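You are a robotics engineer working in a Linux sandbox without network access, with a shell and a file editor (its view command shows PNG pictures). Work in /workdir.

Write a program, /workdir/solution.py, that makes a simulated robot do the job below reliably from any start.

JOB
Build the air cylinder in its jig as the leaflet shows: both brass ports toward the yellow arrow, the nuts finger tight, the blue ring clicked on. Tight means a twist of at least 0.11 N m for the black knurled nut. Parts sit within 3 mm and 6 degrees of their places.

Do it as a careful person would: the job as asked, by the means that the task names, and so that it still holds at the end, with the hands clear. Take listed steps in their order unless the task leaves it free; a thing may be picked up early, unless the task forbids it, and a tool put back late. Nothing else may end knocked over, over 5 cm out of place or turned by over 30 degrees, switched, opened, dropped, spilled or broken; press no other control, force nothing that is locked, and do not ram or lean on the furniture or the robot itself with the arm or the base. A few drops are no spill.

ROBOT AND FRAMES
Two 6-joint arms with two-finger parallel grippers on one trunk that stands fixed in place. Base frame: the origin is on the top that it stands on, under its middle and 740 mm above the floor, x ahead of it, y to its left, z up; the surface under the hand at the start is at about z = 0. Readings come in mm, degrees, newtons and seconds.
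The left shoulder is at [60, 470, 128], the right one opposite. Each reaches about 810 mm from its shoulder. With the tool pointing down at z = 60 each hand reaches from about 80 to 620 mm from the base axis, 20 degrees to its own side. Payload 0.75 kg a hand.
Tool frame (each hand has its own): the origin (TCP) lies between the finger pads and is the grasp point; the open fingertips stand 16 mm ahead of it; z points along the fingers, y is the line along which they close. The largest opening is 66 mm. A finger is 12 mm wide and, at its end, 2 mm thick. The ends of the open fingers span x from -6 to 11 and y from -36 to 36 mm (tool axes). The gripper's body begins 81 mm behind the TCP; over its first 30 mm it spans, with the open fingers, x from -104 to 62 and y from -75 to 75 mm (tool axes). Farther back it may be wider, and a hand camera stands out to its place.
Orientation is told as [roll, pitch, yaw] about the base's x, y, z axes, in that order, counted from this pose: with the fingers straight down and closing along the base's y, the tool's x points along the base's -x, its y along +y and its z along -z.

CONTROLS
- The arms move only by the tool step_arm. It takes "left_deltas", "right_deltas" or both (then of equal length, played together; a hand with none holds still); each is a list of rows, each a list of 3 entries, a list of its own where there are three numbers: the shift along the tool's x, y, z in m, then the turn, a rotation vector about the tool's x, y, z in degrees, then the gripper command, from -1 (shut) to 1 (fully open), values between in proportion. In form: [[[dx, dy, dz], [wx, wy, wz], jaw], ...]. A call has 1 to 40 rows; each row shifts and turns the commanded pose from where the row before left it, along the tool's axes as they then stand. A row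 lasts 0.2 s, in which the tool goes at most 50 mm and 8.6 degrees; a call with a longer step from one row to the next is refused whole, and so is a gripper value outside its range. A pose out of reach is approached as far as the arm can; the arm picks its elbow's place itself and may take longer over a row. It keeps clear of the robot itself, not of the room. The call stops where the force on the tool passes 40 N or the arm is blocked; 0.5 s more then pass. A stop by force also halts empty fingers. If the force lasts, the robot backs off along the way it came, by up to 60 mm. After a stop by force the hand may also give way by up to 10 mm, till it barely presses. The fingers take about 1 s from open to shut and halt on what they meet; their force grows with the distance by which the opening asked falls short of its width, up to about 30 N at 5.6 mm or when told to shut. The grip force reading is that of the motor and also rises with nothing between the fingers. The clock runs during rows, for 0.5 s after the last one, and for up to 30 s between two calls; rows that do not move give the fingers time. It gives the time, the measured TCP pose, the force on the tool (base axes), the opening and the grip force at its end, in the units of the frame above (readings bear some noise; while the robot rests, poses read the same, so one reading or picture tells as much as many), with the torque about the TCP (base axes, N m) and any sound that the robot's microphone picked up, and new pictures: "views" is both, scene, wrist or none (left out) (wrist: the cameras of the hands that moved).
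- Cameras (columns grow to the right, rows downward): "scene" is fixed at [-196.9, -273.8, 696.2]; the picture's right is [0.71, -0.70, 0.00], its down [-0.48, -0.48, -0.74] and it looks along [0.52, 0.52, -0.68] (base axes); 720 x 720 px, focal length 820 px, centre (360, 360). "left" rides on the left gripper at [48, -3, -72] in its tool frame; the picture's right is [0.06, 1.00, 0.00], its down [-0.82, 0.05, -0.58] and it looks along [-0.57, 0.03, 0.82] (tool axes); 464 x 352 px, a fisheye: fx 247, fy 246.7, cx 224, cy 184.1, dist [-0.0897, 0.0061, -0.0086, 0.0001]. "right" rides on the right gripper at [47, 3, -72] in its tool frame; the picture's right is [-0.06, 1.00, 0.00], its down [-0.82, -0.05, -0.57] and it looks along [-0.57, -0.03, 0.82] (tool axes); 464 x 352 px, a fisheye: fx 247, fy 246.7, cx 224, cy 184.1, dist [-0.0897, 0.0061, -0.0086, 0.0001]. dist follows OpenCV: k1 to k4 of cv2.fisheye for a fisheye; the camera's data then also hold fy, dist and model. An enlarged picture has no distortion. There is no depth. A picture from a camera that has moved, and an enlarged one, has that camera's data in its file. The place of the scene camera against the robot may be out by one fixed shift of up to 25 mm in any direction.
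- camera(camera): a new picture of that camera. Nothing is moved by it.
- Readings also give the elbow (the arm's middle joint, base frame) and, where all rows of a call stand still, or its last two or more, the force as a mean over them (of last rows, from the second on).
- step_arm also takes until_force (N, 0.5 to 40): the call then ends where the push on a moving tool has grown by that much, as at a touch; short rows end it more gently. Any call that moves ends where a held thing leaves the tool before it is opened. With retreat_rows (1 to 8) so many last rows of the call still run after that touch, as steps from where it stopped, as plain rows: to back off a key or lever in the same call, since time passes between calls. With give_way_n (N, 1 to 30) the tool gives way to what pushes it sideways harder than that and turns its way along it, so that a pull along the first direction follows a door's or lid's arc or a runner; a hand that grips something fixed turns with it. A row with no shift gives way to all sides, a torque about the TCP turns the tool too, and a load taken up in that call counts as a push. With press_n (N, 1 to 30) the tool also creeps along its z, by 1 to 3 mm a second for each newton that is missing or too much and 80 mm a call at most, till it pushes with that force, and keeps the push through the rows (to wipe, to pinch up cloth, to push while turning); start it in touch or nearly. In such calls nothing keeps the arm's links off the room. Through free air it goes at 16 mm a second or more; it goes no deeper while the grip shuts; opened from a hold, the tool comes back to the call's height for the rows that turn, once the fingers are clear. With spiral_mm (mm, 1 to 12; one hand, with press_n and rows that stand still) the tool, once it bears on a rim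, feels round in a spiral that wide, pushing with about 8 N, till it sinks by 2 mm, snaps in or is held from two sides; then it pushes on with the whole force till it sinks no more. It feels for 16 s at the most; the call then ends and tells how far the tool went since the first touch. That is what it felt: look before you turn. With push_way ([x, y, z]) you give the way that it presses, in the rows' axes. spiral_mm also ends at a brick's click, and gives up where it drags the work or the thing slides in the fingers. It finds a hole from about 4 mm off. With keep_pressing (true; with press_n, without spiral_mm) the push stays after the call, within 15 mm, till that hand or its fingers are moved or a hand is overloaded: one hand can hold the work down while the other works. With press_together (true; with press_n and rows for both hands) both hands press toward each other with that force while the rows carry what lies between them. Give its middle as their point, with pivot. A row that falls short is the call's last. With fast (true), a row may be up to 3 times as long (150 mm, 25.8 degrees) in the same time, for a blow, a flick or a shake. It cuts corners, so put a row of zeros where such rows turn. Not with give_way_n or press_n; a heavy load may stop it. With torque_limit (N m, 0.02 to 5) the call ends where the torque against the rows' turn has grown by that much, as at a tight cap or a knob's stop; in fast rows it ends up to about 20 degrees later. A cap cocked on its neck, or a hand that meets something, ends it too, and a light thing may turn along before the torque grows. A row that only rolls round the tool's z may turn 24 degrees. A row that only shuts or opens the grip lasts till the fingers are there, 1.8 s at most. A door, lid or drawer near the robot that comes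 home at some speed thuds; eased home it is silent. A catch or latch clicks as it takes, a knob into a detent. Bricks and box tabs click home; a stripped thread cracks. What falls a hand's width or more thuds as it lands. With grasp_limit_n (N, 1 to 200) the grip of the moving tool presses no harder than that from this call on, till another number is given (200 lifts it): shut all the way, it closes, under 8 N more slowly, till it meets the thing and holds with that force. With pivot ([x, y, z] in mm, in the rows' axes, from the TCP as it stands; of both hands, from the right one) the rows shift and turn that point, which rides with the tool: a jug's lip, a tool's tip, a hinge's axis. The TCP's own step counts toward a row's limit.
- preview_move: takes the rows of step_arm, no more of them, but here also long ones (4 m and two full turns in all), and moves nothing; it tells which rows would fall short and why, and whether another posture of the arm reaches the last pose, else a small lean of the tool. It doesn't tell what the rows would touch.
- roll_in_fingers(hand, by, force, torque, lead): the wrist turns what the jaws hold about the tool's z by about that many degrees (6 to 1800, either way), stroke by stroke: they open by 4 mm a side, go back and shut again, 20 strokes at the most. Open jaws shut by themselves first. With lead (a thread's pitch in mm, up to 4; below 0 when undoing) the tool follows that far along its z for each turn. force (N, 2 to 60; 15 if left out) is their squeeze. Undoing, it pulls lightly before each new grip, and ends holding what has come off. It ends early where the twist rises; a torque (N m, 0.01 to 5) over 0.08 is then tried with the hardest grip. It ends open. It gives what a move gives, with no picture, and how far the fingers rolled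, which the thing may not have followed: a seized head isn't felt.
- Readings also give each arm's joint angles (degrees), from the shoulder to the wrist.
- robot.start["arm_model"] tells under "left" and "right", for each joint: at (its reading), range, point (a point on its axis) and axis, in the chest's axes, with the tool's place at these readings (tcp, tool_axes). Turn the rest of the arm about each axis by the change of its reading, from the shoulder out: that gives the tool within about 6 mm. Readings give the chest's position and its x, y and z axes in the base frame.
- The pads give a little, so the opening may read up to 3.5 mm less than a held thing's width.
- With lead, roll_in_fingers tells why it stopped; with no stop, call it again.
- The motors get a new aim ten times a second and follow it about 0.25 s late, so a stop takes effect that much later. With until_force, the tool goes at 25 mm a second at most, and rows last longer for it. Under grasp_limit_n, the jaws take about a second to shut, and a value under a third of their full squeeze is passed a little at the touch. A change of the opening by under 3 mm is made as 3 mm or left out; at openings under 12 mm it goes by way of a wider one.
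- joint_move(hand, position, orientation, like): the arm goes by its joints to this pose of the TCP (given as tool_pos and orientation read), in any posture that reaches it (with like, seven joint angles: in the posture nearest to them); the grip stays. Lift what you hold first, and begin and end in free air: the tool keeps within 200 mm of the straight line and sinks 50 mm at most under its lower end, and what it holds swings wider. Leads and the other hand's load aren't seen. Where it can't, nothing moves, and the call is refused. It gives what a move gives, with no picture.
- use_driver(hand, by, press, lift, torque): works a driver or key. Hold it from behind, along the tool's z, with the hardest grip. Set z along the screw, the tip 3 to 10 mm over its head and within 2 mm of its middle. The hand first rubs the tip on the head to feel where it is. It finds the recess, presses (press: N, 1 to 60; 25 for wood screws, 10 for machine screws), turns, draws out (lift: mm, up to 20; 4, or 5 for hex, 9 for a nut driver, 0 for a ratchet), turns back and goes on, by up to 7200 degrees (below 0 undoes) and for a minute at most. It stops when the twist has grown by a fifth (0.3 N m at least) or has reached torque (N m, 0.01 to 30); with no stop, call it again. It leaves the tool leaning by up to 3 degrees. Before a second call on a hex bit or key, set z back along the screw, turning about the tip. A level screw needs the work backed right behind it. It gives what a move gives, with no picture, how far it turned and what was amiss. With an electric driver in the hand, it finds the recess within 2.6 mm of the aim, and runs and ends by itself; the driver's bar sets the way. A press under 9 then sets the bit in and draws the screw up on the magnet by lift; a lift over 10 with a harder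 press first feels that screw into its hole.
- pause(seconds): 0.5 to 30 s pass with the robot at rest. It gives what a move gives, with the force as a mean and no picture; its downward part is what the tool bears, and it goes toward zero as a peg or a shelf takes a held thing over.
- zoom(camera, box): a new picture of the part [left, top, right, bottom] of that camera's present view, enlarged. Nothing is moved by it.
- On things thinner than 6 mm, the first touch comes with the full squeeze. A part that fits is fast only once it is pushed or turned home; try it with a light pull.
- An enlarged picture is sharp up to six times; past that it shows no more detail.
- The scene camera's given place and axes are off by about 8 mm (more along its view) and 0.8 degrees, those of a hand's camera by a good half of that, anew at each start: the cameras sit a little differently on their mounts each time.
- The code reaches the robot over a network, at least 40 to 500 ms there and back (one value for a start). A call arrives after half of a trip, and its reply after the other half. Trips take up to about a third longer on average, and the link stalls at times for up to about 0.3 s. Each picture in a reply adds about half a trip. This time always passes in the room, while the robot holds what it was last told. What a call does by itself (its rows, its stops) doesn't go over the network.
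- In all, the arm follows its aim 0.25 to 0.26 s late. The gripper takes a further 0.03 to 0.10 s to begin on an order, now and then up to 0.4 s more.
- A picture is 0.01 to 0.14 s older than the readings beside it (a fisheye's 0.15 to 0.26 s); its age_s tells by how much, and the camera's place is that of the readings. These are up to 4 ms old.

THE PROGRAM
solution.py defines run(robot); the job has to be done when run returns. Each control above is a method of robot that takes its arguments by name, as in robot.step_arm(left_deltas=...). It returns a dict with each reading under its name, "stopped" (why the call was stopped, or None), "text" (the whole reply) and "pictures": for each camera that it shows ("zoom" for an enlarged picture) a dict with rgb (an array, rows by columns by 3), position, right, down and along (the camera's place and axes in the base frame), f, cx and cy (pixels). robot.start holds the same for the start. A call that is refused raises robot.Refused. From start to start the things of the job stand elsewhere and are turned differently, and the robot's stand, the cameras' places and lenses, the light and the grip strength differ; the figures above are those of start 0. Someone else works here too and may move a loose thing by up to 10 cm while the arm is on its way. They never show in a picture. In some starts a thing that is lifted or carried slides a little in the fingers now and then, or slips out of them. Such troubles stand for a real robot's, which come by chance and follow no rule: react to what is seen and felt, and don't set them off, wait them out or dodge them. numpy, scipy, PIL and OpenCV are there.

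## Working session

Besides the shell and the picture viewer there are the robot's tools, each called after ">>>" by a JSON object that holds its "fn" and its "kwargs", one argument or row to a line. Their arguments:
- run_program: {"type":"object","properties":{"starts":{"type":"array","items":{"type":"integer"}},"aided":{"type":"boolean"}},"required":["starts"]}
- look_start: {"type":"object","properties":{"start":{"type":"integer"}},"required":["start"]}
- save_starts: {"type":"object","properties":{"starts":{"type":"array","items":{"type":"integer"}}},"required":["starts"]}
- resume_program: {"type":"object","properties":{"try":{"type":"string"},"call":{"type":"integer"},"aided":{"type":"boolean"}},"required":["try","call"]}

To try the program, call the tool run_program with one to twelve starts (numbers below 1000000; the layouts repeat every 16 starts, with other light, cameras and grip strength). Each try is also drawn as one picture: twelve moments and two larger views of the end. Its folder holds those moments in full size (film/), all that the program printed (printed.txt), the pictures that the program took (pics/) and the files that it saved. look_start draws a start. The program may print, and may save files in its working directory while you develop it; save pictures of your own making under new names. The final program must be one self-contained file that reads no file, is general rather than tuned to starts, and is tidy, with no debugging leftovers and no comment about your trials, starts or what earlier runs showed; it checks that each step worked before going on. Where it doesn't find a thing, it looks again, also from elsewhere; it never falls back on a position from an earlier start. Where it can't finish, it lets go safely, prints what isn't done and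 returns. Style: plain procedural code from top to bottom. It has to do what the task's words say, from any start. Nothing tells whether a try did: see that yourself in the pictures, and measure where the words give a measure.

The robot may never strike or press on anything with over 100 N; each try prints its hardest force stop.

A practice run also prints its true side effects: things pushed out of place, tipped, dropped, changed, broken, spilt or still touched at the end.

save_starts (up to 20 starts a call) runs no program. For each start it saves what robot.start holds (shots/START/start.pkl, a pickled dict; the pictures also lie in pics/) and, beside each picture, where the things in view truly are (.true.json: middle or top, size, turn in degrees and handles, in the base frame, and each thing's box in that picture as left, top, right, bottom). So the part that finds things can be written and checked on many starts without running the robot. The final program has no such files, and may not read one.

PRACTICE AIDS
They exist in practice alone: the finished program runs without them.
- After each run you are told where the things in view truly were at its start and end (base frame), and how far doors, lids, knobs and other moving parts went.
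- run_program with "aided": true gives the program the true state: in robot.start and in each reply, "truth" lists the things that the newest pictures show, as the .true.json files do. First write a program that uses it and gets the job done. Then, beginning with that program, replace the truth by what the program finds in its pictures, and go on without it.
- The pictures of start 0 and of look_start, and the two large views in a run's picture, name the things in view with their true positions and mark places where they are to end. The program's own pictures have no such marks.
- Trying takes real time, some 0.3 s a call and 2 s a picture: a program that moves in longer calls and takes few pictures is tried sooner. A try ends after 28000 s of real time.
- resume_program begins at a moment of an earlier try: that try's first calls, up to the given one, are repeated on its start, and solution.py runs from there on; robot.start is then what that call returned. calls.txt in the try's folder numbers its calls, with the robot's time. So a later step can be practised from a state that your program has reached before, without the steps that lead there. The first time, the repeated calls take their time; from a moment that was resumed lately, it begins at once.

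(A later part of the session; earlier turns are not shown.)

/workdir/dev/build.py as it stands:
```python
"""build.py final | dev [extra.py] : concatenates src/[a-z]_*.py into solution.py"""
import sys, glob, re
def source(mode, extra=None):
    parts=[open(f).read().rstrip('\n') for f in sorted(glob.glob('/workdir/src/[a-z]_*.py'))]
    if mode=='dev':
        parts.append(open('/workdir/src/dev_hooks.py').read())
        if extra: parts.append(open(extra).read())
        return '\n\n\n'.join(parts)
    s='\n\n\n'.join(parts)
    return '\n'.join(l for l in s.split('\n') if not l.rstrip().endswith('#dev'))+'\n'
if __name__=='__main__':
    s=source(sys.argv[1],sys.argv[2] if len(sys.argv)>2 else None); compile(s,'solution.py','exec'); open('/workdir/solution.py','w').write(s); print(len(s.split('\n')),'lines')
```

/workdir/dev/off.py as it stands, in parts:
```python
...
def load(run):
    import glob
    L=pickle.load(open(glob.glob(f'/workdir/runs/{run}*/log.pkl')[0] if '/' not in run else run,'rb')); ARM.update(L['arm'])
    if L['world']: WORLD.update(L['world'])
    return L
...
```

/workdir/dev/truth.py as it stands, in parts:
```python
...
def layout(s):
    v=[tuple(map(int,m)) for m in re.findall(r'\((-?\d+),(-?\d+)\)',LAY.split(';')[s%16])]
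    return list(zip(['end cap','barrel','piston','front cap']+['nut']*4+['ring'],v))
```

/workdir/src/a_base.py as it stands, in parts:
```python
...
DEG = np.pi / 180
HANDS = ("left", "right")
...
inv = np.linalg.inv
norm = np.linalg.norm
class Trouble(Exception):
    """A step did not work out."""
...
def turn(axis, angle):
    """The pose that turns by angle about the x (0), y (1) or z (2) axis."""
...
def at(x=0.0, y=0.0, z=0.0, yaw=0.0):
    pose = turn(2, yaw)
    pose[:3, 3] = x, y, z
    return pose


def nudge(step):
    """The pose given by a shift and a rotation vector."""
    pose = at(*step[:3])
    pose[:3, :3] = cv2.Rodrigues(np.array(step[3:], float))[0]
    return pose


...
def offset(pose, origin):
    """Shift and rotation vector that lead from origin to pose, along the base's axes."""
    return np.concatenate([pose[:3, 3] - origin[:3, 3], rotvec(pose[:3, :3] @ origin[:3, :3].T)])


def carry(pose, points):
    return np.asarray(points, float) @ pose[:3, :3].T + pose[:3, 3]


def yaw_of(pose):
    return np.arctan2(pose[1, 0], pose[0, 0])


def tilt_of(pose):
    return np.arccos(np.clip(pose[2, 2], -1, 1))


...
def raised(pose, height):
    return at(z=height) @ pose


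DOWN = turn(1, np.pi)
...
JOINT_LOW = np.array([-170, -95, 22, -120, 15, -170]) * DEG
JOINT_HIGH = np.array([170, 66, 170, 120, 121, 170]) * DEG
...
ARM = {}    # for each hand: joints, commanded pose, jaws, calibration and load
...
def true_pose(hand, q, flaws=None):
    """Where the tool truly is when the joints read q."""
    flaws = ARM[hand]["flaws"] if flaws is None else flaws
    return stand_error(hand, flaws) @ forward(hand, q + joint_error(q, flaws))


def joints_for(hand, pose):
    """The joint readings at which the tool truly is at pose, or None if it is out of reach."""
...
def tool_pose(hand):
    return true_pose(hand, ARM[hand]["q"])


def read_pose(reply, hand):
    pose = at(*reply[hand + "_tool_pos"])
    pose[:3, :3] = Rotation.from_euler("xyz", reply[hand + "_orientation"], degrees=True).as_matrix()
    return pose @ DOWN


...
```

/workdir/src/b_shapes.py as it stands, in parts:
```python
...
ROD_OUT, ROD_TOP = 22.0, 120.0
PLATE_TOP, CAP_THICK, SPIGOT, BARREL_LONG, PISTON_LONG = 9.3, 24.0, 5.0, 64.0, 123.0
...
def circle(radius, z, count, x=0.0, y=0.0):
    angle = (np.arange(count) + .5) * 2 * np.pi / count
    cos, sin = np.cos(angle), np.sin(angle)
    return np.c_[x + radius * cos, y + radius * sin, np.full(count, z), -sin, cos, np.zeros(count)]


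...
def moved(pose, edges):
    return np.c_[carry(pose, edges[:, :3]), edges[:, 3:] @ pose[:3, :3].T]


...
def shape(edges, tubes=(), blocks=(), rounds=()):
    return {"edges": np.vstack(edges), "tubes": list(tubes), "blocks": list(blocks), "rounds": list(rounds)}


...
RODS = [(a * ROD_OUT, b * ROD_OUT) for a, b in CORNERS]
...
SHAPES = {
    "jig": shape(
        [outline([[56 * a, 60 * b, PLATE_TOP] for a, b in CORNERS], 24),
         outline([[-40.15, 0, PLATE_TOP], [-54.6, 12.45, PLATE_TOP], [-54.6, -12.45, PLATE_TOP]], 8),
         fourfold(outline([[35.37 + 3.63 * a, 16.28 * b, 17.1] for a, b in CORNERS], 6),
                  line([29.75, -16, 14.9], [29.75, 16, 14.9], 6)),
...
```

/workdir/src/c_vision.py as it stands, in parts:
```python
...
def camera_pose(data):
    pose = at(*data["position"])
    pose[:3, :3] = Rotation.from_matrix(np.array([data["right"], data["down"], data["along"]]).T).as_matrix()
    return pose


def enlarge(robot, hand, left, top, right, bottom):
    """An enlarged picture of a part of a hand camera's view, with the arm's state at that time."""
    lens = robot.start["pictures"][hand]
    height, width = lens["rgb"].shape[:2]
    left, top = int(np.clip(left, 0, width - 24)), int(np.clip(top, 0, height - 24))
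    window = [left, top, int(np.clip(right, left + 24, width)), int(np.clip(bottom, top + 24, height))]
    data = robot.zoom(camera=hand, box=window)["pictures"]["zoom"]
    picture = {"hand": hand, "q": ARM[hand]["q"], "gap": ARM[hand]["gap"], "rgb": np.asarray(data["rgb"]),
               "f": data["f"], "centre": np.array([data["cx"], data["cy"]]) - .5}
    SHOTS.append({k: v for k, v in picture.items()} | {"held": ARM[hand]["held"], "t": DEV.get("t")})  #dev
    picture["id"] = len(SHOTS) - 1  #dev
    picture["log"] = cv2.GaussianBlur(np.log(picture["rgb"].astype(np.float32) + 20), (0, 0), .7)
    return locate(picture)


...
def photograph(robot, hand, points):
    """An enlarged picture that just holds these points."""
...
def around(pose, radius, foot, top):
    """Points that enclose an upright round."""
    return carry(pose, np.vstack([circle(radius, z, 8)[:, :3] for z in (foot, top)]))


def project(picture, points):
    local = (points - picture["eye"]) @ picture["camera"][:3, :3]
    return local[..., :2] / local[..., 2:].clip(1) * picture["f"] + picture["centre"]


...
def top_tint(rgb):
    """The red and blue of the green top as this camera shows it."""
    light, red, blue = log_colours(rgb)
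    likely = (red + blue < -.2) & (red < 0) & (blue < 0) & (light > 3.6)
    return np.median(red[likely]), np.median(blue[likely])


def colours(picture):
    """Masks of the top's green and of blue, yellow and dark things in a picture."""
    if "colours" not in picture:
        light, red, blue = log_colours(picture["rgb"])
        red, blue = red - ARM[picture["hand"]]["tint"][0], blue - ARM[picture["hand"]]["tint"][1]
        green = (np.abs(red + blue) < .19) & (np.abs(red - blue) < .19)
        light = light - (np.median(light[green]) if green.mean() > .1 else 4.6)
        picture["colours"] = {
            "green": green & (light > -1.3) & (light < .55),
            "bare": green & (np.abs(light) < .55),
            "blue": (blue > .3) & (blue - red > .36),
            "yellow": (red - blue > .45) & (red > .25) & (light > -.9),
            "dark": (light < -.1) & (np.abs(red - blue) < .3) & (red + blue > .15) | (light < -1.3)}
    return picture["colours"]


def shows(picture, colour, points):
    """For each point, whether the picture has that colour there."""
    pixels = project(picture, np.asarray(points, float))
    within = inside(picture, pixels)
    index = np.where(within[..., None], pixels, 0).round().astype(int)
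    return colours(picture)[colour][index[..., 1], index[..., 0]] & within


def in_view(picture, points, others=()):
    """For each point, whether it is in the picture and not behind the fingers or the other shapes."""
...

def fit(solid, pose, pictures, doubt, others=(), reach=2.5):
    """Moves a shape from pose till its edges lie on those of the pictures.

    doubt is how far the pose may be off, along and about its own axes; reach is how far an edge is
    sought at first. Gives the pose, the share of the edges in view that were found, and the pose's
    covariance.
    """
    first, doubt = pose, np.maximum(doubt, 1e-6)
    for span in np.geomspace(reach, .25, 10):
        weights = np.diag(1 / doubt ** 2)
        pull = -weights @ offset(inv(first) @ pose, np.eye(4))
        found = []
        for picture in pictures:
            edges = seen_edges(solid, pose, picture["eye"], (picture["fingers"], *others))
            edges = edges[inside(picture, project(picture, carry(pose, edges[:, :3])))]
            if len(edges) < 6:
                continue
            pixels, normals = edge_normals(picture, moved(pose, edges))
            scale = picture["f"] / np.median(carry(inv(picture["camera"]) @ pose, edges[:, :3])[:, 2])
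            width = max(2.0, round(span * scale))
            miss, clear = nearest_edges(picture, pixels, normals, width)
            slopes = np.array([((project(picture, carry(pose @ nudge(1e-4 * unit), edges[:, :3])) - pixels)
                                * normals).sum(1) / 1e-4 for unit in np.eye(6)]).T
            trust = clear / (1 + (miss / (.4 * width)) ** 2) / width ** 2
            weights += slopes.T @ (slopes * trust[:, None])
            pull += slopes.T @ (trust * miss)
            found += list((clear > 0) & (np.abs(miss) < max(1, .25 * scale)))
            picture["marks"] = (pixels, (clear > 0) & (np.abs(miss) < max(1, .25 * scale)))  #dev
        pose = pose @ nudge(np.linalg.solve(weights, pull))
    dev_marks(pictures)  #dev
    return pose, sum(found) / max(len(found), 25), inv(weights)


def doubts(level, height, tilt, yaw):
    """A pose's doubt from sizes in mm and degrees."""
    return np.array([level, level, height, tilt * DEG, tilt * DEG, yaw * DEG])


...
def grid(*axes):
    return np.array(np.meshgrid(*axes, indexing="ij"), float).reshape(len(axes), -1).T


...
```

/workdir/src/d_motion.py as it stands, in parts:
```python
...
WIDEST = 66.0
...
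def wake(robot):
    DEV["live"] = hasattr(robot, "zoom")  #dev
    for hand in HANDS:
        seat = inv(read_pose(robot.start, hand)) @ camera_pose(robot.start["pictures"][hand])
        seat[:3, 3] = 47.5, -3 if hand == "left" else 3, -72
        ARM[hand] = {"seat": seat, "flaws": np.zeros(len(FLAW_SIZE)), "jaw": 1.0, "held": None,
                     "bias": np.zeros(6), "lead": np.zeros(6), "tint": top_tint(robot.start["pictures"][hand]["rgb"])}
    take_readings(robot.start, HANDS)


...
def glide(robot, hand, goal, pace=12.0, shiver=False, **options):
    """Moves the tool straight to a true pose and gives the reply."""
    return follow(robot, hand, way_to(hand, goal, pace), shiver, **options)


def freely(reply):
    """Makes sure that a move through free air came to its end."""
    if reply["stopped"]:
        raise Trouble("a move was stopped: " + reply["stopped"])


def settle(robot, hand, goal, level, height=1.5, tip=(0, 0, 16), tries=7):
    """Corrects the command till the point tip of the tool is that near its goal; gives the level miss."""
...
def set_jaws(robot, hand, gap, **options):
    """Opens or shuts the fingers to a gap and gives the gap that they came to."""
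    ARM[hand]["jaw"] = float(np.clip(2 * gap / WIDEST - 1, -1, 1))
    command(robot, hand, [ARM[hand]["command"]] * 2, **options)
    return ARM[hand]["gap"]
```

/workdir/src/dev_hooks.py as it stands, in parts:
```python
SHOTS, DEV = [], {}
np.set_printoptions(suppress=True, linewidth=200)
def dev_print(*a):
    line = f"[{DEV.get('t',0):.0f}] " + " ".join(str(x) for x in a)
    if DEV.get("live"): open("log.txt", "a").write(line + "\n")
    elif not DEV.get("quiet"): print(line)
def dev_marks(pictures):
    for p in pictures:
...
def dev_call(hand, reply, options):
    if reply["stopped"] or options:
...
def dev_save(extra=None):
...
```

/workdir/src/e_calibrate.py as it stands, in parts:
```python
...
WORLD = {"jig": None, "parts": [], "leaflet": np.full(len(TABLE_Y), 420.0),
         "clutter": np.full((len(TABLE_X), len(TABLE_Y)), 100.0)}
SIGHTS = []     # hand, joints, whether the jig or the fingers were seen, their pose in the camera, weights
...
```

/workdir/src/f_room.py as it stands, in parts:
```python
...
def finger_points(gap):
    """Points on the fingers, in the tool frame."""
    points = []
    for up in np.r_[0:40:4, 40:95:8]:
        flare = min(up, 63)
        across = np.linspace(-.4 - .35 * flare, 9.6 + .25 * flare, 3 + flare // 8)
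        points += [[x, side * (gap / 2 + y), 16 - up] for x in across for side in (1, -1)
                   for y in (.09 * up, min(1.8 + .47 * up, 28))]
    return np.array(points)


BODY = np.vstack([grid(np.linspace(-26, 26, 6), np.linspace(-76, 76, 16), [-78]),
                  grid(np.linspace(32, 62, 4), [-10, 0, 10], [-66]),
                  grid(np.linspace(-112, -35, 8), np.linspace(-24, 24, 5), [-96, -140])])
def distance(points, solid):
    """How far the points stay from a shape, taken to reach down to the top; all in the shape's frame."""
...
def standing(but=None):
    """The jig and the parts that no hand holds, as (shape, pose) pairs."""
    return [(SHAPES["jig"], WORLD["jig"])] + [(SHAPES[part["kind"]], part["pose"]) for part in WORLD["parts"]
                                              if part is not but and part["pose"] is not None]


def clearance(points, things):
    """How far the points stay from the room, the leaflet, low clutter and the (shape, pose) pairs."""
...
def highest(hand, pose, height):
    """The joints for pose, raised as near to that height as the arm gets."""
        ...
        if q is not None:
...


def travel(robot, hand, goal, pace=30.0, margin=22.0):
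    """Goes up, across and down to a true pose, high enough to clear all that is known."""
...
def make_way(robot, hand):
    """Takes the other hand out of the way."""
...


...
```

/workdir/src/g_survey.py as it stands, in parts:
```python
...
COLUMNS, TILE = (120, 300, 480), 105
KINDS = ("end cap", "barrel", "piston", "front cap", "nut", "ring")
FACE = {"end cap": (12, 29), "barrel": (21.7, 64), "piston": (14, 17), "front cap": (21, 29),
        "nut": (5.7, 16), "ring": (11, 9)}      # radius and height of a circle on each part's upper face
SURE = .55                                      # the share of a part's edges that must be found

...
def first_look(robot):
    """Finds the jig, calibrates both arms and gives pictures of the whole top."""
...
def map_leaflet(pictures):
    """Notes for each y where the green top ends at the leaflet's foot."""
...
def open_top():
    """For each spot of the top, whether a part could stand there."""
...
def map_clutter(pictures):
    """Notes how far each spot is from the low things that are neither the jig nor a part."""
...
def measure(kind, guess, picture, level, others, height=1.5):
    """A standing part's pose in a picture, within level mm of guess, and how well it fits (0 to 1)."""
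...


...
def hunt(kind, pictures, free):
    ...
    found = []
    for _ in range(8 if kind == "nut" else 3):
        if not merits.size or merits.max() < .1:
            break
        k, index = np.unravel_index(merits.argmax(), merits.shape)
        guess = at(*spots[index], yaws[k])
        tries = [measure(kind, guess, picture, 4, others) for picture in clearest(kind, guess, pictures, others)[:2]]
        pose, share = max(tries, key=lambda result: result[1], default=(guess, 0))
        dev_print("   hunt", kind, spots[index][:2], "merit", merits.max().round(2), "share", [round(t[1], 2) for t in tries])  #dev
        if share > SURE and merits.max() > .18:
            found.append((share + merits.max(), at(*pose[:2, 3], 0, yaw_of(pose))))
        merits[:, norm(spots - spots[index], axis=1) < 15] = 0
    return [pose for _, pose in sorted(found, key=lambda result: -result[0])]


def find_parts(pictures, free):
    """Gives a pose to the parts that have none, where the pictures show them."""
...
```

View /workdir/dev/out/a.png

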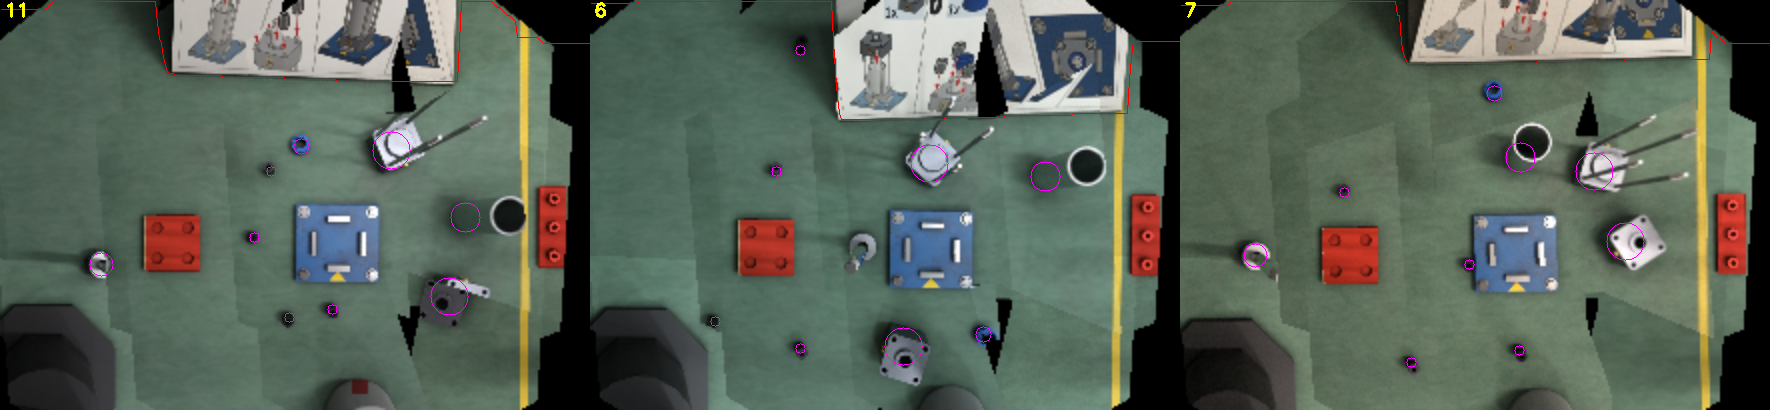

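```bash
cd /workdir && python3 - <<'E'
import re
p='/workdir/src/c_vision.py'; s=open(p).read()
s=s.replace('''    lens = robot.start["pictures"][hand]
    height, width''','''    lens = ARM[hand]["lens"]
    height, width''').replace('''    lens = robot.start["pictures"][hand]
    local''','''    lens = ARM[hand]["lens"]
    local''')
s=s.replace('''(np.abs(red - blue) < .3) & (red + blue > .15)''','''(np.abs(red - blue) < .22) & (red + blue > .15)''')
s=s.replace('''def fit(solid, pose, pictures, doubt, others=(), reach=2.5):
    """Moves a shape from pose till its edges lie on those of the pictures.

    doubt is how far the pose may be off, along and about its own axes; reach is how far an edge is
    sought at first. Gives the pose, the share of the edges in view that were found, and the pose's
    covariance.
    """
    first, doubt = pose, np.maximum(doubt, 1e-6)
''','''def fit(solid, pose, pictures, doubt, others=(), reach=2.5, pivot=np.eye(4)):
    """Moves a shape from pose till its edges lie on those of the pictures.

    doubt is how far the pose may be off, along and about the axes of pivot (a pose in the shape's
    frame); reach is how far an edge is sought at first. Gives the pose, the share of the edges in
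    view that were found, and the pose's covariance.
    """
    first, doubt, back = pose, np.maximum(doubt, 1e-6), inv(pivot)
''')
s=s.replace("offset(inv(first) @ pose, np.eye(4))","offset(inv(first @ pivot) @ pose @ pivot, np.eye(4))")
s=s.replace('''            slopes = np.array([((project(picture, carry(pose @ nudge(1e-4 * unit), edges[:, :3])) - pixels)
                                * normals).sum(1) / 1e-4 for unit in np.eye(6)]).T
''','''            nudged = [carry(pose @ pivot @ nudge(1e-4 * unit) @ back, edges[:, :3]) for unit in np.eye(6)]
            slopes = ((project(picture, np.array(nudged)) - pixels) * normals).sum(2).T / 1e-4
''')
s=s.replace("pose = pose @ nudge(np.linalg.solve(weights, pull))","pose = pose @ pivot @ nudge(np.linalg.solve(weights, pull)) @ back")
open(p,'w').write(s)
p='/workdir/src/d_motion.py'; s=open(p).read()
s=s.replace('''        seat = inv(read_pose(robot.start, hand)) @ camera_pose(robot.start["pictures"][hand])
''','''        lens = robot.start["pictures"][hand]
        seat = inv(read_pose(robot.start, hand)) @ camera_pose(lens)
''').replace('''"tint": top_tint(robot.start["pictures"][hand]["rgb"])}''','''"lens": lens, "tint": top_tint(lens["rgb"])}''')
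open(p,'w').write(s)
p='/workdir/src/c_vision.py'; s=open(p).read()
s=s.replace('''| {"held": ARM[hand]["held"], "t": DEV.get("t")})  #dev''','''| {"t": DEV.get("t"), "flaws": ARM[hand]["flaws"], "tag": DEV.get("tag")})  #dev''')
open(p,'w').write(s)
p='/workdir/src/f_room.py'; s=open(p).read()
s=s.replace("np.linspace(-.4 - .35 * flare, 9.6 + .25 * flare, 3 + flare // 8)","np.linspace(min(-6, -.4 - .35 * flare), 10 + .25 * flare, 4 + flare // 8)")
s=s.replace('''if part is not but and part["pose"] is not None]''','''if part is not but and part["state"] in ("loose", "fitted")]''')
open(p,'w').write(s)
p='/workdir/src/g_survey.py'; s=open(p).read()
s=s.replace('''KINDS = ("end cap", "barrel", "piston", "front cap", "nut", "ring")''','''KINDS = ("end cap", "barrel", "piston", "front cap", "ring", "nut")''')
s=s.replace("[round(t[1], 2) for t in tries]","np.round([t[1] for t in tries], 2)")
s+='''

def find_port(part, pictures):
    """Turns a cap's frame so that its brass port is toward -x, if the pictures show the port."""
    patch = grid([-29.5, -31], np.arange(-6, 6.1, 1.5), PORT_HEIGHT[part["kind"]] + np.arange(-6, 6.1, 1.5))
    others, counts = standing(), []
    for k in range(4):
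        points = carry(part["pose"] @ turn(2, k * np.pi / 2), patch)
        counts.append(max((shows(picture, "yellow", points) & in_view(picture, points, others)).sum()
                          for picture in pictures))
    dev_print("   port", part["kind"], counts)  #dev
    if max(counts) >= 10 + 3 * sorted(counts)[-2]:
        part.update(pose=part["pose"] @ turn(2, np.argmax(counts) * np.pi / 2), port=True)


def survey(robot):
    """Finds the jig and the parts."""
    pictures = first_look(robot)
    DEV["ids"] = [p["id"] for p in pictures]  #dev
    map_leaflet(pictures)
    find_parts(pictures, open_top())
    map_clutter(pictures)
    for part in WORLD["parts"]:
        if part["state"] == "loose" and not part["port"]:
            find_port(part, pictures)
    dev_print("survey", [(p["kind"], p["pose"][:2, 3].round().tolist(), p["port"]) if p["state"] == "loose" else None for p in WORLD["parts"]])  #dev
'''
s=s.replace('''SURE = .55 ''','''PORT_HEIGHT = {"end cap": 14, "front cap": 17}
SURE = .55 ''')
open(p,'w').write(s)
E
cat > src/h_plan.py <<'E'
# ---------------------------------------------------------------- choosing hands and grasps

# For each part: where the fingers take it (how far aside of its axis, and how high), its width
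# there, the opening to come with, and the directions (degrees) from which it can be taken.
GRASPS = {"end cap": (ROD_OUT, 62, 50, 66, (0, 90, 180, 270)), "barrel": (0, 54, 46, 62, (0,)),
          "piston": (0, 92, 16, 36, (0,)), "front cap": (0, 16, 58, 66, (0, 180)),
          "nut": (0, 9, 16, 30, (0,)), "ring": (0, 7.5, 26, 38, (0,))}
PAD = at(2.5, 0, 9)     # where the fingers hold, in the tool frame
TALL = {kind: SHAPES[kind]["edges"][:, 2].max() for kind in KINDS}
LEANS = (0, 10, -10, 20, -20, 30, -30)


def holds(kind, leans):
    """The poses of the tool in a part's frame at which it can hold the part, each with its cost."""
    aside, height, _, _, bearings = GRASPS[kind]
    pad = at(0, 0, PAD[2, 3]) if kind == "nut" else PAD
    for bearing, lean, side in itertools.product(bearings, leans, (1, -1) if aside else (1,)):
        hold = (turn(2, bearing * DEG) @ at(-side * aside, 0, height) @ turn(1, lean * DEG) @ DOWN @ inv(pad))
        hold = raised(hold, max(0, 1.5 - carry(hold, [[-3, 0, 16], [10, 0, 16]])[:, 2].min()))
        if distance(carry(hold, BODY), SHAPES[kind]) > 8:
            yield hold, .2 * abs(lean) + .5 * (bearing != 0) + 2 * (side < 0)


def turns(kind, pose):
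    """The poses that are all the same for a part at pose."""
    return [pose] if kind.endswith("cap") else [pose @ turn(2, k * 15 * DEG) for k in range(24)]


def comfort(hand, tool, lift, points, things):
    """How good a pose is for working at, and for rising from by lift; None if it will not do."""
    joints = [joints_for(hand, pose) for pose in (tool, raised(tool, lift))]
    if any(q is None for q in joints):
        return None
    spare = min(np.r_[q - JOINT_LOW, JOINT_HIGH - q].min() for q in joints) / DEG
    bend = min(q[2] for q in joints) / DEG
    if spare < 4 or bend < 33:
        return None
    room = clearance(carry(tool, points), things)
    return None if room < 1 else 6 * np.log(min(room, 12)) + min(bend, 55) / 8 - abs(joints[0][5]) / 2


def best_of(hand, hold, poses, rise, points, things):
    """The comfort and the pose of the best of a part's poses; rise is the height its foot must reach."""
    scores = [(comfort(hand, pose @ hold, rise - pose[2, 3], points, things), pose) for pose in poses]
    return max((score for score in scores if score[0] is not None), key=lambda score: score[0], default=None)


def hover_lift(kind, hold):
    """How far a hand must rise from its hold for the fingertips to be well over the part."""
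    return TALL[kind] + 14 - carry(hold, [4, 0, 16])[2]


def plan(part, start, goals, rise, leans, hands=HANDS):
    """The best way to take a part from start to one of the goal poses, or None.

    Gives the hand, the tool's pose in the part's frame and the part's poses at both ends.
    """
    kind, things, ways = part["kind"], standing(part), []
    width, opening = GRASPS[kind][2:4]
    taking, leaving = (np.vstack([finger_points(gap), BODY]) for gap in (opening, min(width + 8, WIDEST)))
    for hand, (hold, cost) in itertools.product(hands, holds(kind, leans)):
        if ways and cost > 4 + min(way[1] for way in ways):
            continue
        first = best_of(hand, hold, turns(kind, start), hover_lift(kind, hold), taking, things)
        last = first and best_of(hand, hold, goals, rise, leaving, things)
        if last:
            ways.append((first[0] + last[0] - cost, cost, hand, hold, first[1], last[1]))
    return max(ways, key=lambda way: way[0])[2:] if ways else None


def free_spots(part, near):
    """Roomy spots of the top for setting a part down, the handiest first."""
    spots = grid(np.arange(110, 420, 30), np.arange(-150, 400, 30), [5])
    things, size = standing(part), SHAPES[part["kind"]]["edges"][:, 0].max()
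    room = np.array([clearance(spot + circle(size, 0, 8)[:, :3], things) for spot in spots])
    cost = norm(spots[:, :2] - near[:2, 3], axis=1) / 12 - room.clip(max=55)
    return [at(*spots[k, :2]) for k in np.argsort(cost) if room[k] > 12]


def plan_relay(part, goals, rise, leans):
    """A way to a spot of the top from which the part can go straight to its goal, or None."""
    for spot in free_spots(part, WORLD["jig"])[:40]:
        poses = [spot @ turn(2, yaw * DEG) for yaw in ((0, 90, 45, 135) if part["kind"].endswith("cap") else (0,))]
        for pose in poses:
            way = plan(part, part["pose"], turns(part["kind"], pose), 25, LEANS)
            if way and plan(part, pose, goals, rise, leans):
                return way
E
cat > src/i_handle.py <<'E'
# ---------------------------------------------------------------- taking and leaving parts

def part_picture(robot, hand, kind, pose, margin=8):
    size = norm(SHAPES[kind]["edges"][:, :2], axis=1).max()
    return photograph(robot, hand, around(pose, size + margin, 0, min(TALL[kind], 90)))


def sight_part(robot, hand, part, level):
    """Measures a loose part again; one that is not there any more counts as lost."""
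    picture = part_picture(robot, hand, part["kind"], part["pose"], level)
    pose, share = measure(part["kind"], part["pose"], picture, level, standing(part))
    dev_print("   sight", part["kind"], picture["id"], round(share, 2), offset(pose, part["pose"])[:3].round(1), (offset(pose, part["pose"])[3:] / DEG).round(1))  #dev
    if share < SURE - .1:
        part["state"] = "lost"
        raise Trouble(f"the {part['kind']} is not where it was")
    part["pose"] = at(*pose[:3, 3], yaw_of(pose))
    return picture


def pick_up(robot, hand, part, hold):
    kind = part["kind"]
    width, opening = GRASPS[kind][2:4]
    DEV["tag"] = "pick " + kind  #dev
    make_way(robot, hand)
    lift = hover_lift(kind, hold)
    ARM[hand]["jaw"] = 2 * opening / WIDEST - 1
    travel(robot, hand, raised(part["pose"] @ hold, lift))
    sight_part(robot, hand, part, 10)
    settle(robot, hand, raised(part["pose"] @ hold, lift), 1.5, 3)
    freely(glide(robot, hand, raised(part["pose"] @ hold, 2), 8, shiver=True))
    sight_part(robot, hand, part, 4)
    settle(robot, hand, part["pose"] @ hold, .8, .8)
    in_hand = inv(tool_pose(hand)) @ part["pose"]
    in_hand[1, 3] = 0
    gap = set_jaws(robot, hand, 0)
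    dev_print("picked", kind, "gap", gap, "in hand", offset(in_hand, inv(hold))[:3].round(1))  #dev
    if not width - 5 < gap < width + 2:
        raise Trouble(f"the fingers did not close on the {kind}")
    part.update({"state": "held", "in hand": in_hand, "gap": gap})
    ARM[hand]["held"] = part
    freely(glide(robot, hand, raised(tool_pose(hand), 25), 8))


def sight_in_hand(picture, part, others):
    """Measures how a held part sits in the fingers."""
    solid, guess = SHAPES[part["kind"]], picture["tool"] @ part["in hand"]
    doubt = np.array([2.5, .3, 2.5, .7 * DEG, 5 * DEG, 1.5 * DEG * part["kind"].endswith("cap")])
    pose, share, _ = fit(solid, guess, [picture], doubt, others, 2.5, inv(part["in hand"]) @ PAD)
    change = offset(inv(picture["tool"]) @ pose, part["in hand"])  #dev
    dev_print("   in hand", part["kind"], picture["id"], round(share, 2), change[:3].round(2), (change[3:] / DEG).round(1), "gap", picture["gap"])  #dev
    part["in hand"] = inv(picture["tool"]) @ pose
    return share


def let_go(robot, hand, part):
    """Opens the fingers and rises clear of the part."""
    kind = part["kind"]
    set_jaws(robot, hand, min(GRASPS[kind][2] + 9, WIDEST))
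    ARM[hand]["held"] = None
    tips = carry(tool_pose(hand), [4, 0, 16])
    tops = [pose[2, 3] + solid["edges"][:, 2].max() for solid, pose in standing() if norm(pose[:2, 3] - tips[:2]) < 50]
    clear = highest(hand, tool_pose(hand), tool_pose(hand)[2, 3] + max(tops) + 12 - tips[2])
    freely(glide(robot, hand, true_pose(hand, clear), 8, shiver=True))


def set_down(robot, hand, part, spot):
    DEV["tag"] = "set down " + part["kind"]  #dev
    travel(robot, hand, raised(spot @ inv(part["in hand"]), 25), 25)
    sight_in_hand(part_picture(robot, hand, part["kind"], tool_pose(hand) @ part["in hand"]), part, standing())
    glide(robot, hand, raised(spot @ inv(part["in hand"]), -3), 5, shiver=True)
    pose = tool_pose(hand) @ part["in hand"]
    part.update(state="loose", pose=at(*pose[:2, 3], 0, yaw_of(pose)))
    let_go(robot, hand, part)
E
cat > src/j_build.py <<'E'
# ---------------------------------------------------------------- building the cylinder

# Heights over the end cap's foot: where each part's foot ends, and the narrow places that it
# passes on its way there, from the top down.
CAP_TOP = CAP_THICK + BARREL_LONG + CAP_THICK
SEAT = {"end cap": 0, "barrel": CAP_THICK, "piston": CAP_THICK + SPIGOT, "front cap": CAP_THICK + BARREL_LONG - SPIGOT,
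        "nut": CAP_TOP, "ring": CAP_TOP + 3}
PISTON_TOP = SEAT["piston"] + PISTON_LONG
NARROWS = {"end cap": (8,), "barrel": (ROD_TOP, CAP_THICK + SPIGOT), "piston": (ROD_TOP, CAP_THICK + BARREL_LONG),
           "front cap": (PISTON_TOP, ROD_TOP - SPIGOT), "nut": (ROD_TOP,), "ring": (PISTON_TOP,)}


def work_shape():
    """What has been built so far as one shape in the end cap's frame; at first, the jig."""
    fitted = [(SHAPES[part["kind"]], part["seat"]) for part in WORLD["parts"] if part["state"] == "fitted"]
    fitted = fitted or [(SHAPES["jig"], at(z=-PLATE_TOP))]

    def uprights(name):
        return [(*carry(pose, [*item[:2], 0])[:2], *item[2:-2], *(item[-2:] + pose[2, 3]))
                for solid, pose in fitted for item in solid[name]]

    return shape([moved(pose, solid["edges"]) for solid, pose in fitted], uprights("tubes"),
                 [planes @ inv(pose) for solid, pose in fitted for planes in solid["blocks"]], uprights("rounds"))


def loose_things():
    return [(SHAPES[part["kind"]], part["pose"]) for part in WORLD["parts"] if part["state"] == "loose"]


def sight_work(picture, work, height, others=()):
    """The work's pose as this picture shows it, measured best at the given height."""
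    pose, share, _ = fit(work_shape(), work, [picture], doubts(2.5, 2, .3, 1), [*loose_things(), *others], 3, at(z=height))
    change = offset(pose @ at(z=height), work @ at(z=height))  #dev
    dev_print("   work", picture["id"], round(share, 2), change[:3].round(2), (change[3:] / DEG).round(1))  #dev
    if share < .35:
        raise Trouble("the work cannot be made out")
    return pose


def line_up(robot, hand, part, seat, work, height, level):
    """Brings a held part's foot to a height right over its seat; gives the work's pose as last seen."""
    over = raised(seat, height - seat[2, 3])
    for _ in range(3):
        held = tool_pose(hand) @ part["in hand"]
        size = norm(SHAPES[part["kind"]]["edges"][:, :2], axis=1).max()
        points = np.vstack([around(held, size + 4, 0, min(TALL[part["kind"]], 60)),
                            around(work, 70 if part["kind"] == "end cap" else 42, max(height - 60, 0), height)])
        picture = photograph(robot, hand, points)
        sight_in_hand(picture, part, [(work_shape(), work)])
        held = picture["tool"] @ part["in hand"]
        work = sight_work(picture, work, height, [(SHAPES[part["kind"]], held)])
        miss = offset(held, work @ over)
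        dev_print("  line up", part["kind"], height, miss[:3].round(2), (miss[3:] / DEG).round(1))  #dev
        if norm(miss[:2]) < level and abs(miss[2]) < 2.5 and norm(miss[3:]) < 1.5 * DEG:
            break
        settle(robot, hand, work @ over @ inv(part["in hand"]), .7 * level, 1.5, part["in hand"][:3, 3])
        if norm(miss[:2]) < 3:
            break
    return work


def lower(robot, hand, part, seat, work, height, pace=4.0):
    """Lowers a held part's foot toward a height over its seat; gives the height that it got to."""
    goal = work @ raised(seat, height - seat[2, 3]) @ inv(part["in hand"])
    glide(robot, hand, goal, pace, shiver=True)
    now = inv(work) @ tool_pose(hand) @ part["in hand"]
    dev_print("  lower", part["kind"], height, "got", now[2, 3].round(2), "aside", (now[:2, 3] - seat[:2, 3]).round(2), "F", ARM[hand]["force"], "gap", ARM[hand]["gap"])  #dev
    return now[2, 3]


def insert(robot, hand, part, seat):
    """Carries a held part over the work and down to its seat."""
    kind, work = part["kind"], WORLD["work"]
    DEV["tag"] = "insert " + kind  #dev
    narrows = NARROWS[kind]
    travel(robot, hand, work @ raised(seat, narrows[0] + 14 - seat[2, 3]) @ inv(part["in hand"]), 25)
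    work = line_up(robot, hand, part, seat, work, narrows[0] + 8, 1.5)
    for height in narrows:
        lower(robot, hand, part, seat, work, height + 4, 6)
        work = line_up(robot, hand, part, seat, work, height + 4, .7)
    lower(robot, hand, part, seat, work, seat[2, 3] - 2, 3)
    return work


def fit_part(robot, part):
    kind = part["kind"]
    goals = turns(kind, WORLD["work"] @ at(z=SEAT[kind]))
    rise = PLATE_TOP + NARROWS[kind][0] + 14
    way = plan(part, part["pose"], goals, rise, LEANS)
    if way is None:
        hand, hold, part["pose"], spot = plan_relay(part, goals, rise, LEANS)
        pick_up(robot, hand, part, hold)
        set_down(robot, hand, part, spot)
        way = plan(part, part["pose"], goals, rise, LEANS)
    hand, hold, part["pose"], goal = way
    dev_print("plan", kind, hand, "lean", round(180 - tilt_of(hold) / DEG), "yaw", round(yaw_of(goal @ hold @ DOWN) / DEG))  #dev
    seat = inv(WORLD["work"]) @ goal
    pick_up(robot, hand, part, hold)
    work = insert(robot, hand, part, seat)
    part.update(state="fitted", seat=seat, pose=WORLD["work"] @ seat)
    let_go(robot, hand, part)
    DEV["tag"] = "check " + kind  #dev
    picture = photograph(robot, hand, around(work, 50, 0, SEAT[kind] + TALL[kind]))
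    sight_work(picture, work, SEAT[kind])
E
cat >> src/dev_hooks.py <<'E'
class Counted:
    def __init__(self, robot): self.robot, self.start, self.Refused = robot, robot.start, robot.Refused
    def __getattr__(self, name):
        f = getattr(self.robot, name)
        def call(**k):
            DEV["calls"] = DEV.get("calls", 0) + 1
            r = f(**k)
            if "truth" in r: DEV["truth"] = r["truth"]
            return r
        return call
def dev_snap(name):
    pickle.dump((ARM, WORLD, SIGHTS, DEV.get("calls")), open(f"snap_{name}.pkl", "wb")); dev_print("SNAP", name, "call", DEV.get("calls"))
def dev_resume(path):
    arm, world, sights, calls = pickle.load(open(path, "rb")); ARM.update(arm); WORLD.update(world); SIGHTS[:] = sights; DEV.update(live=True, calls=calls)
E
cat > dev/x_main.py <<'E'
def run(robot):
    robot = Counted(robot); wake(robot)
    WORLD["parts"] = [dict(kind=k, pose=None, state="lost") for k in KINDS for _ in range(4 if k == "nut" else 1)]
    try:
        survey(robot); WORLD["work"] = raised(WORLD["jig"], PLATE_TOP); dev_snap("survey")
        for part in WORLD["parts"][:4]:
            fit_part(robot, part); dev_snap(part["kind"].replace(" ", ""))
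    except Trouble as e: print("Trouble", e)
    finally:
        dev_save(dict(ids=DEV.get("ids"), sights=SIGHTS, start=robot.start))
E
cat > dev/t_plan.py <<'E'
exec(open('/workdir/dev/off.py').read())
from truth import layout
r=pickle.load(open('shots/3/start.pkl','rb'))
class R: start=r
wake(R)
JIG={1:(253,-10),2:(253,90),3:(203,40),4:(203,40),10:(203,40),14:(203,40)}
WORLD['leaflet'][:]=600
for st in range(16):
    WORLD['jig']=at(*JIG.get(st,(251,37))); WORLD['work']=raised(WORLD['jig'],PLATE_TOP); t=time.time()
    WORLD['parts']=[dict(kind=k,pose=at(*xy,0,st*1.3),state='loose') for k,xy in layout(st)]; out=[]; n=0
    for part in WORLD['parts']:
        kind=part['kind']; seat=at(*(RODS[n] if kind=='nut' else (0,0)),SEAT[kind]); n+=kind=='nut'
        goals=turns(kind,WORLD['work']@seat); rise=PLATE_TOP+NARROWS[kind][0]+14; leans=(0,) if kind in('nut','ring') else LEANS
        way=plan(part,part['pose'],goals,rise,leans); s=''
        if way is None:
            w=plan_relay(part,goals,rise,leans)
            if w is None: out.append(kind+':NONE'); continue
            s=f"{w[0][0]}{round(180-tilt_of(w[1])/DEG)}>{w[3][:2,3].astype(int)}"; part['pose']=w[3]; way=plan(part,part['pose'],goals,rise,leans)
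        out.append(f"{kind[0]}:{s}{way[0][0]}{round(180-tilt_of(way[1])/DEG)}"); part.update(state='fitted',pose=way[3],seat=seat)
    print(st,f'{time.time()-t:.0f}s',*out)
E
export OMP_NUM_THREADS=1; python3 dev/t_plan.py
```

```text
0 9s e:l0 b:l0 p:l10 f:r20 n:l0 n:r10>[380  30]l0 n:l0 n:l0 r:l0
1 3s e:l0 b:l0 p:r10 f:r0 n:l0 n:l0 n:l0 n:l0 r:r0
2 5s e:l0 b:l0 p:l0 f:l0 n:l0 n:l0 n:l0 n:l0 r:l20>[380  90]l0
3 4s e:r10 b:l0 p:l0 f:l0 n:l0 n:l0 n:l0 n:l0 r:l0
4 4s e:l0 b:l0 p:l0 f:r0 n:l0 n:l0 n:l0 n:l0 r:l0
5 7s e:l0 b:l10 p:l10 f:r20 n:l0 n:l0 n:l0 n:l0 r:r0>[230 -90]l0
6 19s e:l0 b:r10 p:l0 f:l10 n:l0 nut:NONE n:l0 n:l0 r:l0
7 43s e:r0 b:l0 p:l0 f:r10 n:l0 n:l0 nut:NONE n:l0 r:l10>[230 -90]l0
8 7s e:l0 b:l0 p:l0 f:r10 n:l0 n:l0 n:l0 n:l0 r:r0>[230 -90]l0
9 53s e:l0 b:r10 p:l0 f:l10 n:l0 n:l0 n:l0 n:l0 ring:NONE
10 3s e:l0 b:l0 p:l0 f:r10 n:l0 n:l0 n:l0 n:r0 r:l0
11 3s e:r0 b:r10 p:l0 f:l20 n:l0 n:l0 n:l0 n:l0 r:l0
12 10s e:l0 b:l10 p:l0 f:l0 n:l0 n:r10>[380  30]l0 n:l0 n:l0 r:r0>[230 -90]l0
13 8s e:r0 b:r10 p:l0 f:r30>[110  90]l0 n:l0 n:r10>[380  30]l0 n:l0 n:l0 r:l0
14 3s e:l0 b:l0 p:l0 f:r0 n:l0 n:l0 n:l0 n:l0 r:l0
15 3s e:l0 b:r10 p:l0 f:r20 n:l0 n:l0 n:l0 n:l20>[260 -90]r0 r:l0
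```

```bash
cd /workdir && python3 dev/build.py dev dev/x_main.py
```

```text
1437 lines
```

>>> {"fn": "run_program", "kwargs": {
  "starts": [2,4,14],
  "aided": true
}}

```text
start 2: the program ran to its end; ended at 451 s after 200 calls; force stops 0; side effects: none; picture: runs/013_start2/film.png
truly, at the start (base frame, mm): tie-rod end cap middle [394.0, 220.0, 60.0], turned -134.0 degrees; cylinder barrel middle [173.0, 113.0, 32.0], turned -168.0 degrees; piston middle [392.0, 404.0, 62.0], turned -84.0 degrees; front cap middle [354.0, 53.0, 16.0], turned 61.0 degrees; black knurled nut middle [315.0, 479.0, 8.0], turned 116.0 degrees; black knurled nut middle [240.0, -26.0, 8.0], turned -25.0 degrees; black knurled nut middle [452.0, 390.0, 8.0], turned -122.0 degrees; black knurled nut middle [436.0, 85.0, 8.0], turned 119.0 degrees; blue wiper ring middle [360.0, -72.0, 5.0], turned 165.0 degrees; leaflet middle [587.0, -475.0, 133.0], turned -90.0 degrees; bushed flex ring middle [368.0, -345.0, 7.0], turned -65.0 degrees; studded hub middle [257.0, -333.0, 25.0], turned -76.0 degrees; drilled hub middle [239.0, -612.0, 14.0], turned -110.0 degrees; brass knurled nut middle [318.0, -235.0, 14.0], turned 90.0 degrees; brass knurled nut middle [278.0, -235.0, 14.0], turned 90.0 degrees; nut block middle [253.0, 330.0, 5.0], turned -90.0 degrees
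truly, at the end (base frame, mm): tie-rod end cap middle [252.0, 85.0, 70.0], turned -90.0 degrees; cylinder barrel middle [254.0, 85.0, 66.0], turned 161.0 degrees; piston middle [254.0, 86.0, 101.0], turned -120.0 degrees; front cap middle [252.0, 85.0, 109.0], turned -90.0 degrees; black knurled nut middle [315.0, 479.0, 8.0], turned 116.0 degrees; black knurled nut middle [240.0, -26.0, 8.0], turned -25.0 degrees; black knurled nut middle [452.0, 390.0, 8.0], turned -122.0 degrees; black knurled nut middle [436.0, 85.0, 8.0], turned 119.0 degrees; blue wiper ring middle [360.0, -72.0, 5.0], turned 165.0 degrees; studded hub middle [257.0, -333.0, 25.0], turned -76.0 degrees; bushed flex ring middle [368.0, -345.0, 7.0], turned -65.0 degrees; brass knurled nut middle [238.0, -235.0, 14.0], turned 90.0 degrees; brass knurled nut middle [278.0, -235.0, 14.0], turned 90.0 degrees; brass knurled nut middle [318.0, -235.0, 14.0], turned 90.0 degrees; nut block middle [278.0, -235.0, 5.0], turned -90.0 degrees; nut block middle [253.0, 330.0, 5.0], turned -90.0 degrees

start 4: the program ran to its end; ended at 451 s after 191 calls; force stops 0; side effects: none; picture: runs/013_start4/film.png
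truly, at the start (base frame, mm): tie-rod end cap middle [239.0, 139.0, 60.0], turned -2.0 degrees; cylinder barrel middle [101.0, 36.0, 32.0], turned 33.0 degrees; piston middle [92.0, 228.0, 62.0], turned -56.0 degrees; front cap middle [314.0, -144.0, 16.0], turned 33.0 degrees; black knurled nut middle [338.0, 288.0, 8.0], turned -171.0 degrees; black knurled nut middle [374.0, 287.0, 8.0], turned -6.0 degrees; black knurled nut middle [356.0, 231.0, 8.0], turned -52.0 degrees; black knurled nut middle [321.0, 328.0, 8.0], turned 63.0 degrees; blue wiper ring middle [148.0, -84.0, 5.0], turned -143.0 degrees; leaflet middle [537.0, -525.0, 133.0], turned -90.0 degrees; bushed flex ring middle [318.0, -395.0, 7.0], turned -65.0 degrees; studded hub middle [207.0, -383.0, 25.0], turned -76.0 degrees; brass knurled nut middle [268.0, -285.0, 14.0], turned 90.0 degrees; brass knurled nut middle [228.0, -285.0, 14.0], turned 90.0 degrees; nut block middle [228.0, -285.0, 5.0], turned -90.0 degrees; brass knurled nut middle [188.0, -285.0, 14.0], turned 90.0 degrees
truly, at the end (base frame, mm): tie-rod end cap middle [202.0, 35.0, 70.0], turned -90.0 degrees; cylinder barrel middle [204.0, 36.0, 66.0], turned -41.0 degrees; piston middle [204.0, 36.0, 101.0], turned -55.0 degrees; front cap middle [202.0, 36.0, 109.0], turned -90.0 degrees; black knurled nut middle [338.0, 288.0, 8.0], turned -171.0 degrees; black knurled nut middle [374.0, 287.0, 8.0], turned -6.0 degrees; black knurled nut middle [356.0, 231.0, 8.0], turned -52.0 degrees; black knurled nut middle [321.0, 328.0, 8.0], turned 63.0 degrees; blue wiper ring middle [148.0, -84.0, 5.0], turned -143.0 degrees; nut block middle [203.0, 280.0, 5.0], turned -90.0 degrees; leaflet middle [527.0, 117.0, 133.0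], turned -92.0 degrees; brass knurled nut middle [188.0, -285.0, 14.0], turned 90.0 degrees; brass knurled nut middle [228.0, -285.0, 14.0], turned 90.0 degrees; nut block middle [228.0, -285.0, 5.0], turned -90.0 degrees; brass knurled nut middle [268.0, -285.0, 14.0], turned 90.0 degrees

start 14: the program ran to its end; ended at 453 s after 168 calls; force stops 0; side effects: none; picture: runs/013_start14/film.png
truly, at the start (base frame, mm): tie-rod end cap middle [186.0, 172.0, 60.0], turned -178.0 degrees; cylinder barrel middle [288.0, 35.0, 32.0], turned 0.0 degrees; piston middle [365.0, 90.0, 62.0], turned 128.0 degrees; front cap middle [304.0, -104.0, 16.0], turned -154.0 degrees; black knurled nut middle [137.0, 114.0, 8.0], turned 158.0 degrees; black knurled nut middle [281.0, 358.0, 8.0], turned 120.0 degrees; black knurled nut middle [106.0, 238.0, 8.0], turned 167.0 degrees; black knurled nut middle [258.0, 211.0, 8.0], turned -78.0 degrees; blue wiper ring middle [193.0, -68.0, 5.0], turned -28.0 degrees; leaflet middle [545.0, 28.0, 133.0], turned -95.0 degrees; nut block middle [203.0, 280.0, 5.0], turned -90.0 degrees; brass knurled nut middle [268.0, -285.0, 14.0], turned 90.0 degrees; brass knurled nut middle [228.0, -285.0, 14.0], turned 90.0 degrees; nut block middle [228.0, -285.0, 5.0], turned -90.0 degrees; brass knurled nut middle [188.0, -285.0, 14.0], turned 90.0 degrees; studded hub middle [207.0, -383.0, 25.0], turned -76.0 degrees
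truly, at the end (base frame, mm): tie-rod end cap middle [202.0, 35.0, 70.0], turned -90.0 degrees; cylinder barrel middle [203.0, 34.0, 66.0], turned 61.0 degrees; piston middle [204.0, 34.0, 101.0], turned 83.0 degrees; front cap middle [202.0, 34.0, 109.0], turned -90.0 degrees; black knurled nut middle [137.0, 114.0, 8.0], turned 158.0 degrees; black knurled nut middle [281.0, 358.0, 8.0], turned 120.0 degrees; black knurled nut middle [106.0, 238.0, 8.0], turned 167.0 degrees; black knurled nut middle [258.0, 211.0, 8.0], turned -78.0 degrees; blue wiper ring middle [193.0, -68.0, 5.0], turned -28.0 degrees; nut block middle [203.0, 280.0, 5.0], turned -90.0 degrees; leaflet middle [545.0, 28.0, 133.0], turned -95.0 degrees; brass knurled nut middle [188.0, -285.0, 14.0], turned 90.0 degrees; brass knurled nut middle [228.0, -285.0, 14.0], turned 90.0 degrees; brass knurled nut middle [268.0, -285.0, 14.0], turned 90.0 degrees; nut block middle [228.0, -285.0, 5.0], turned -90.0 degrees
```

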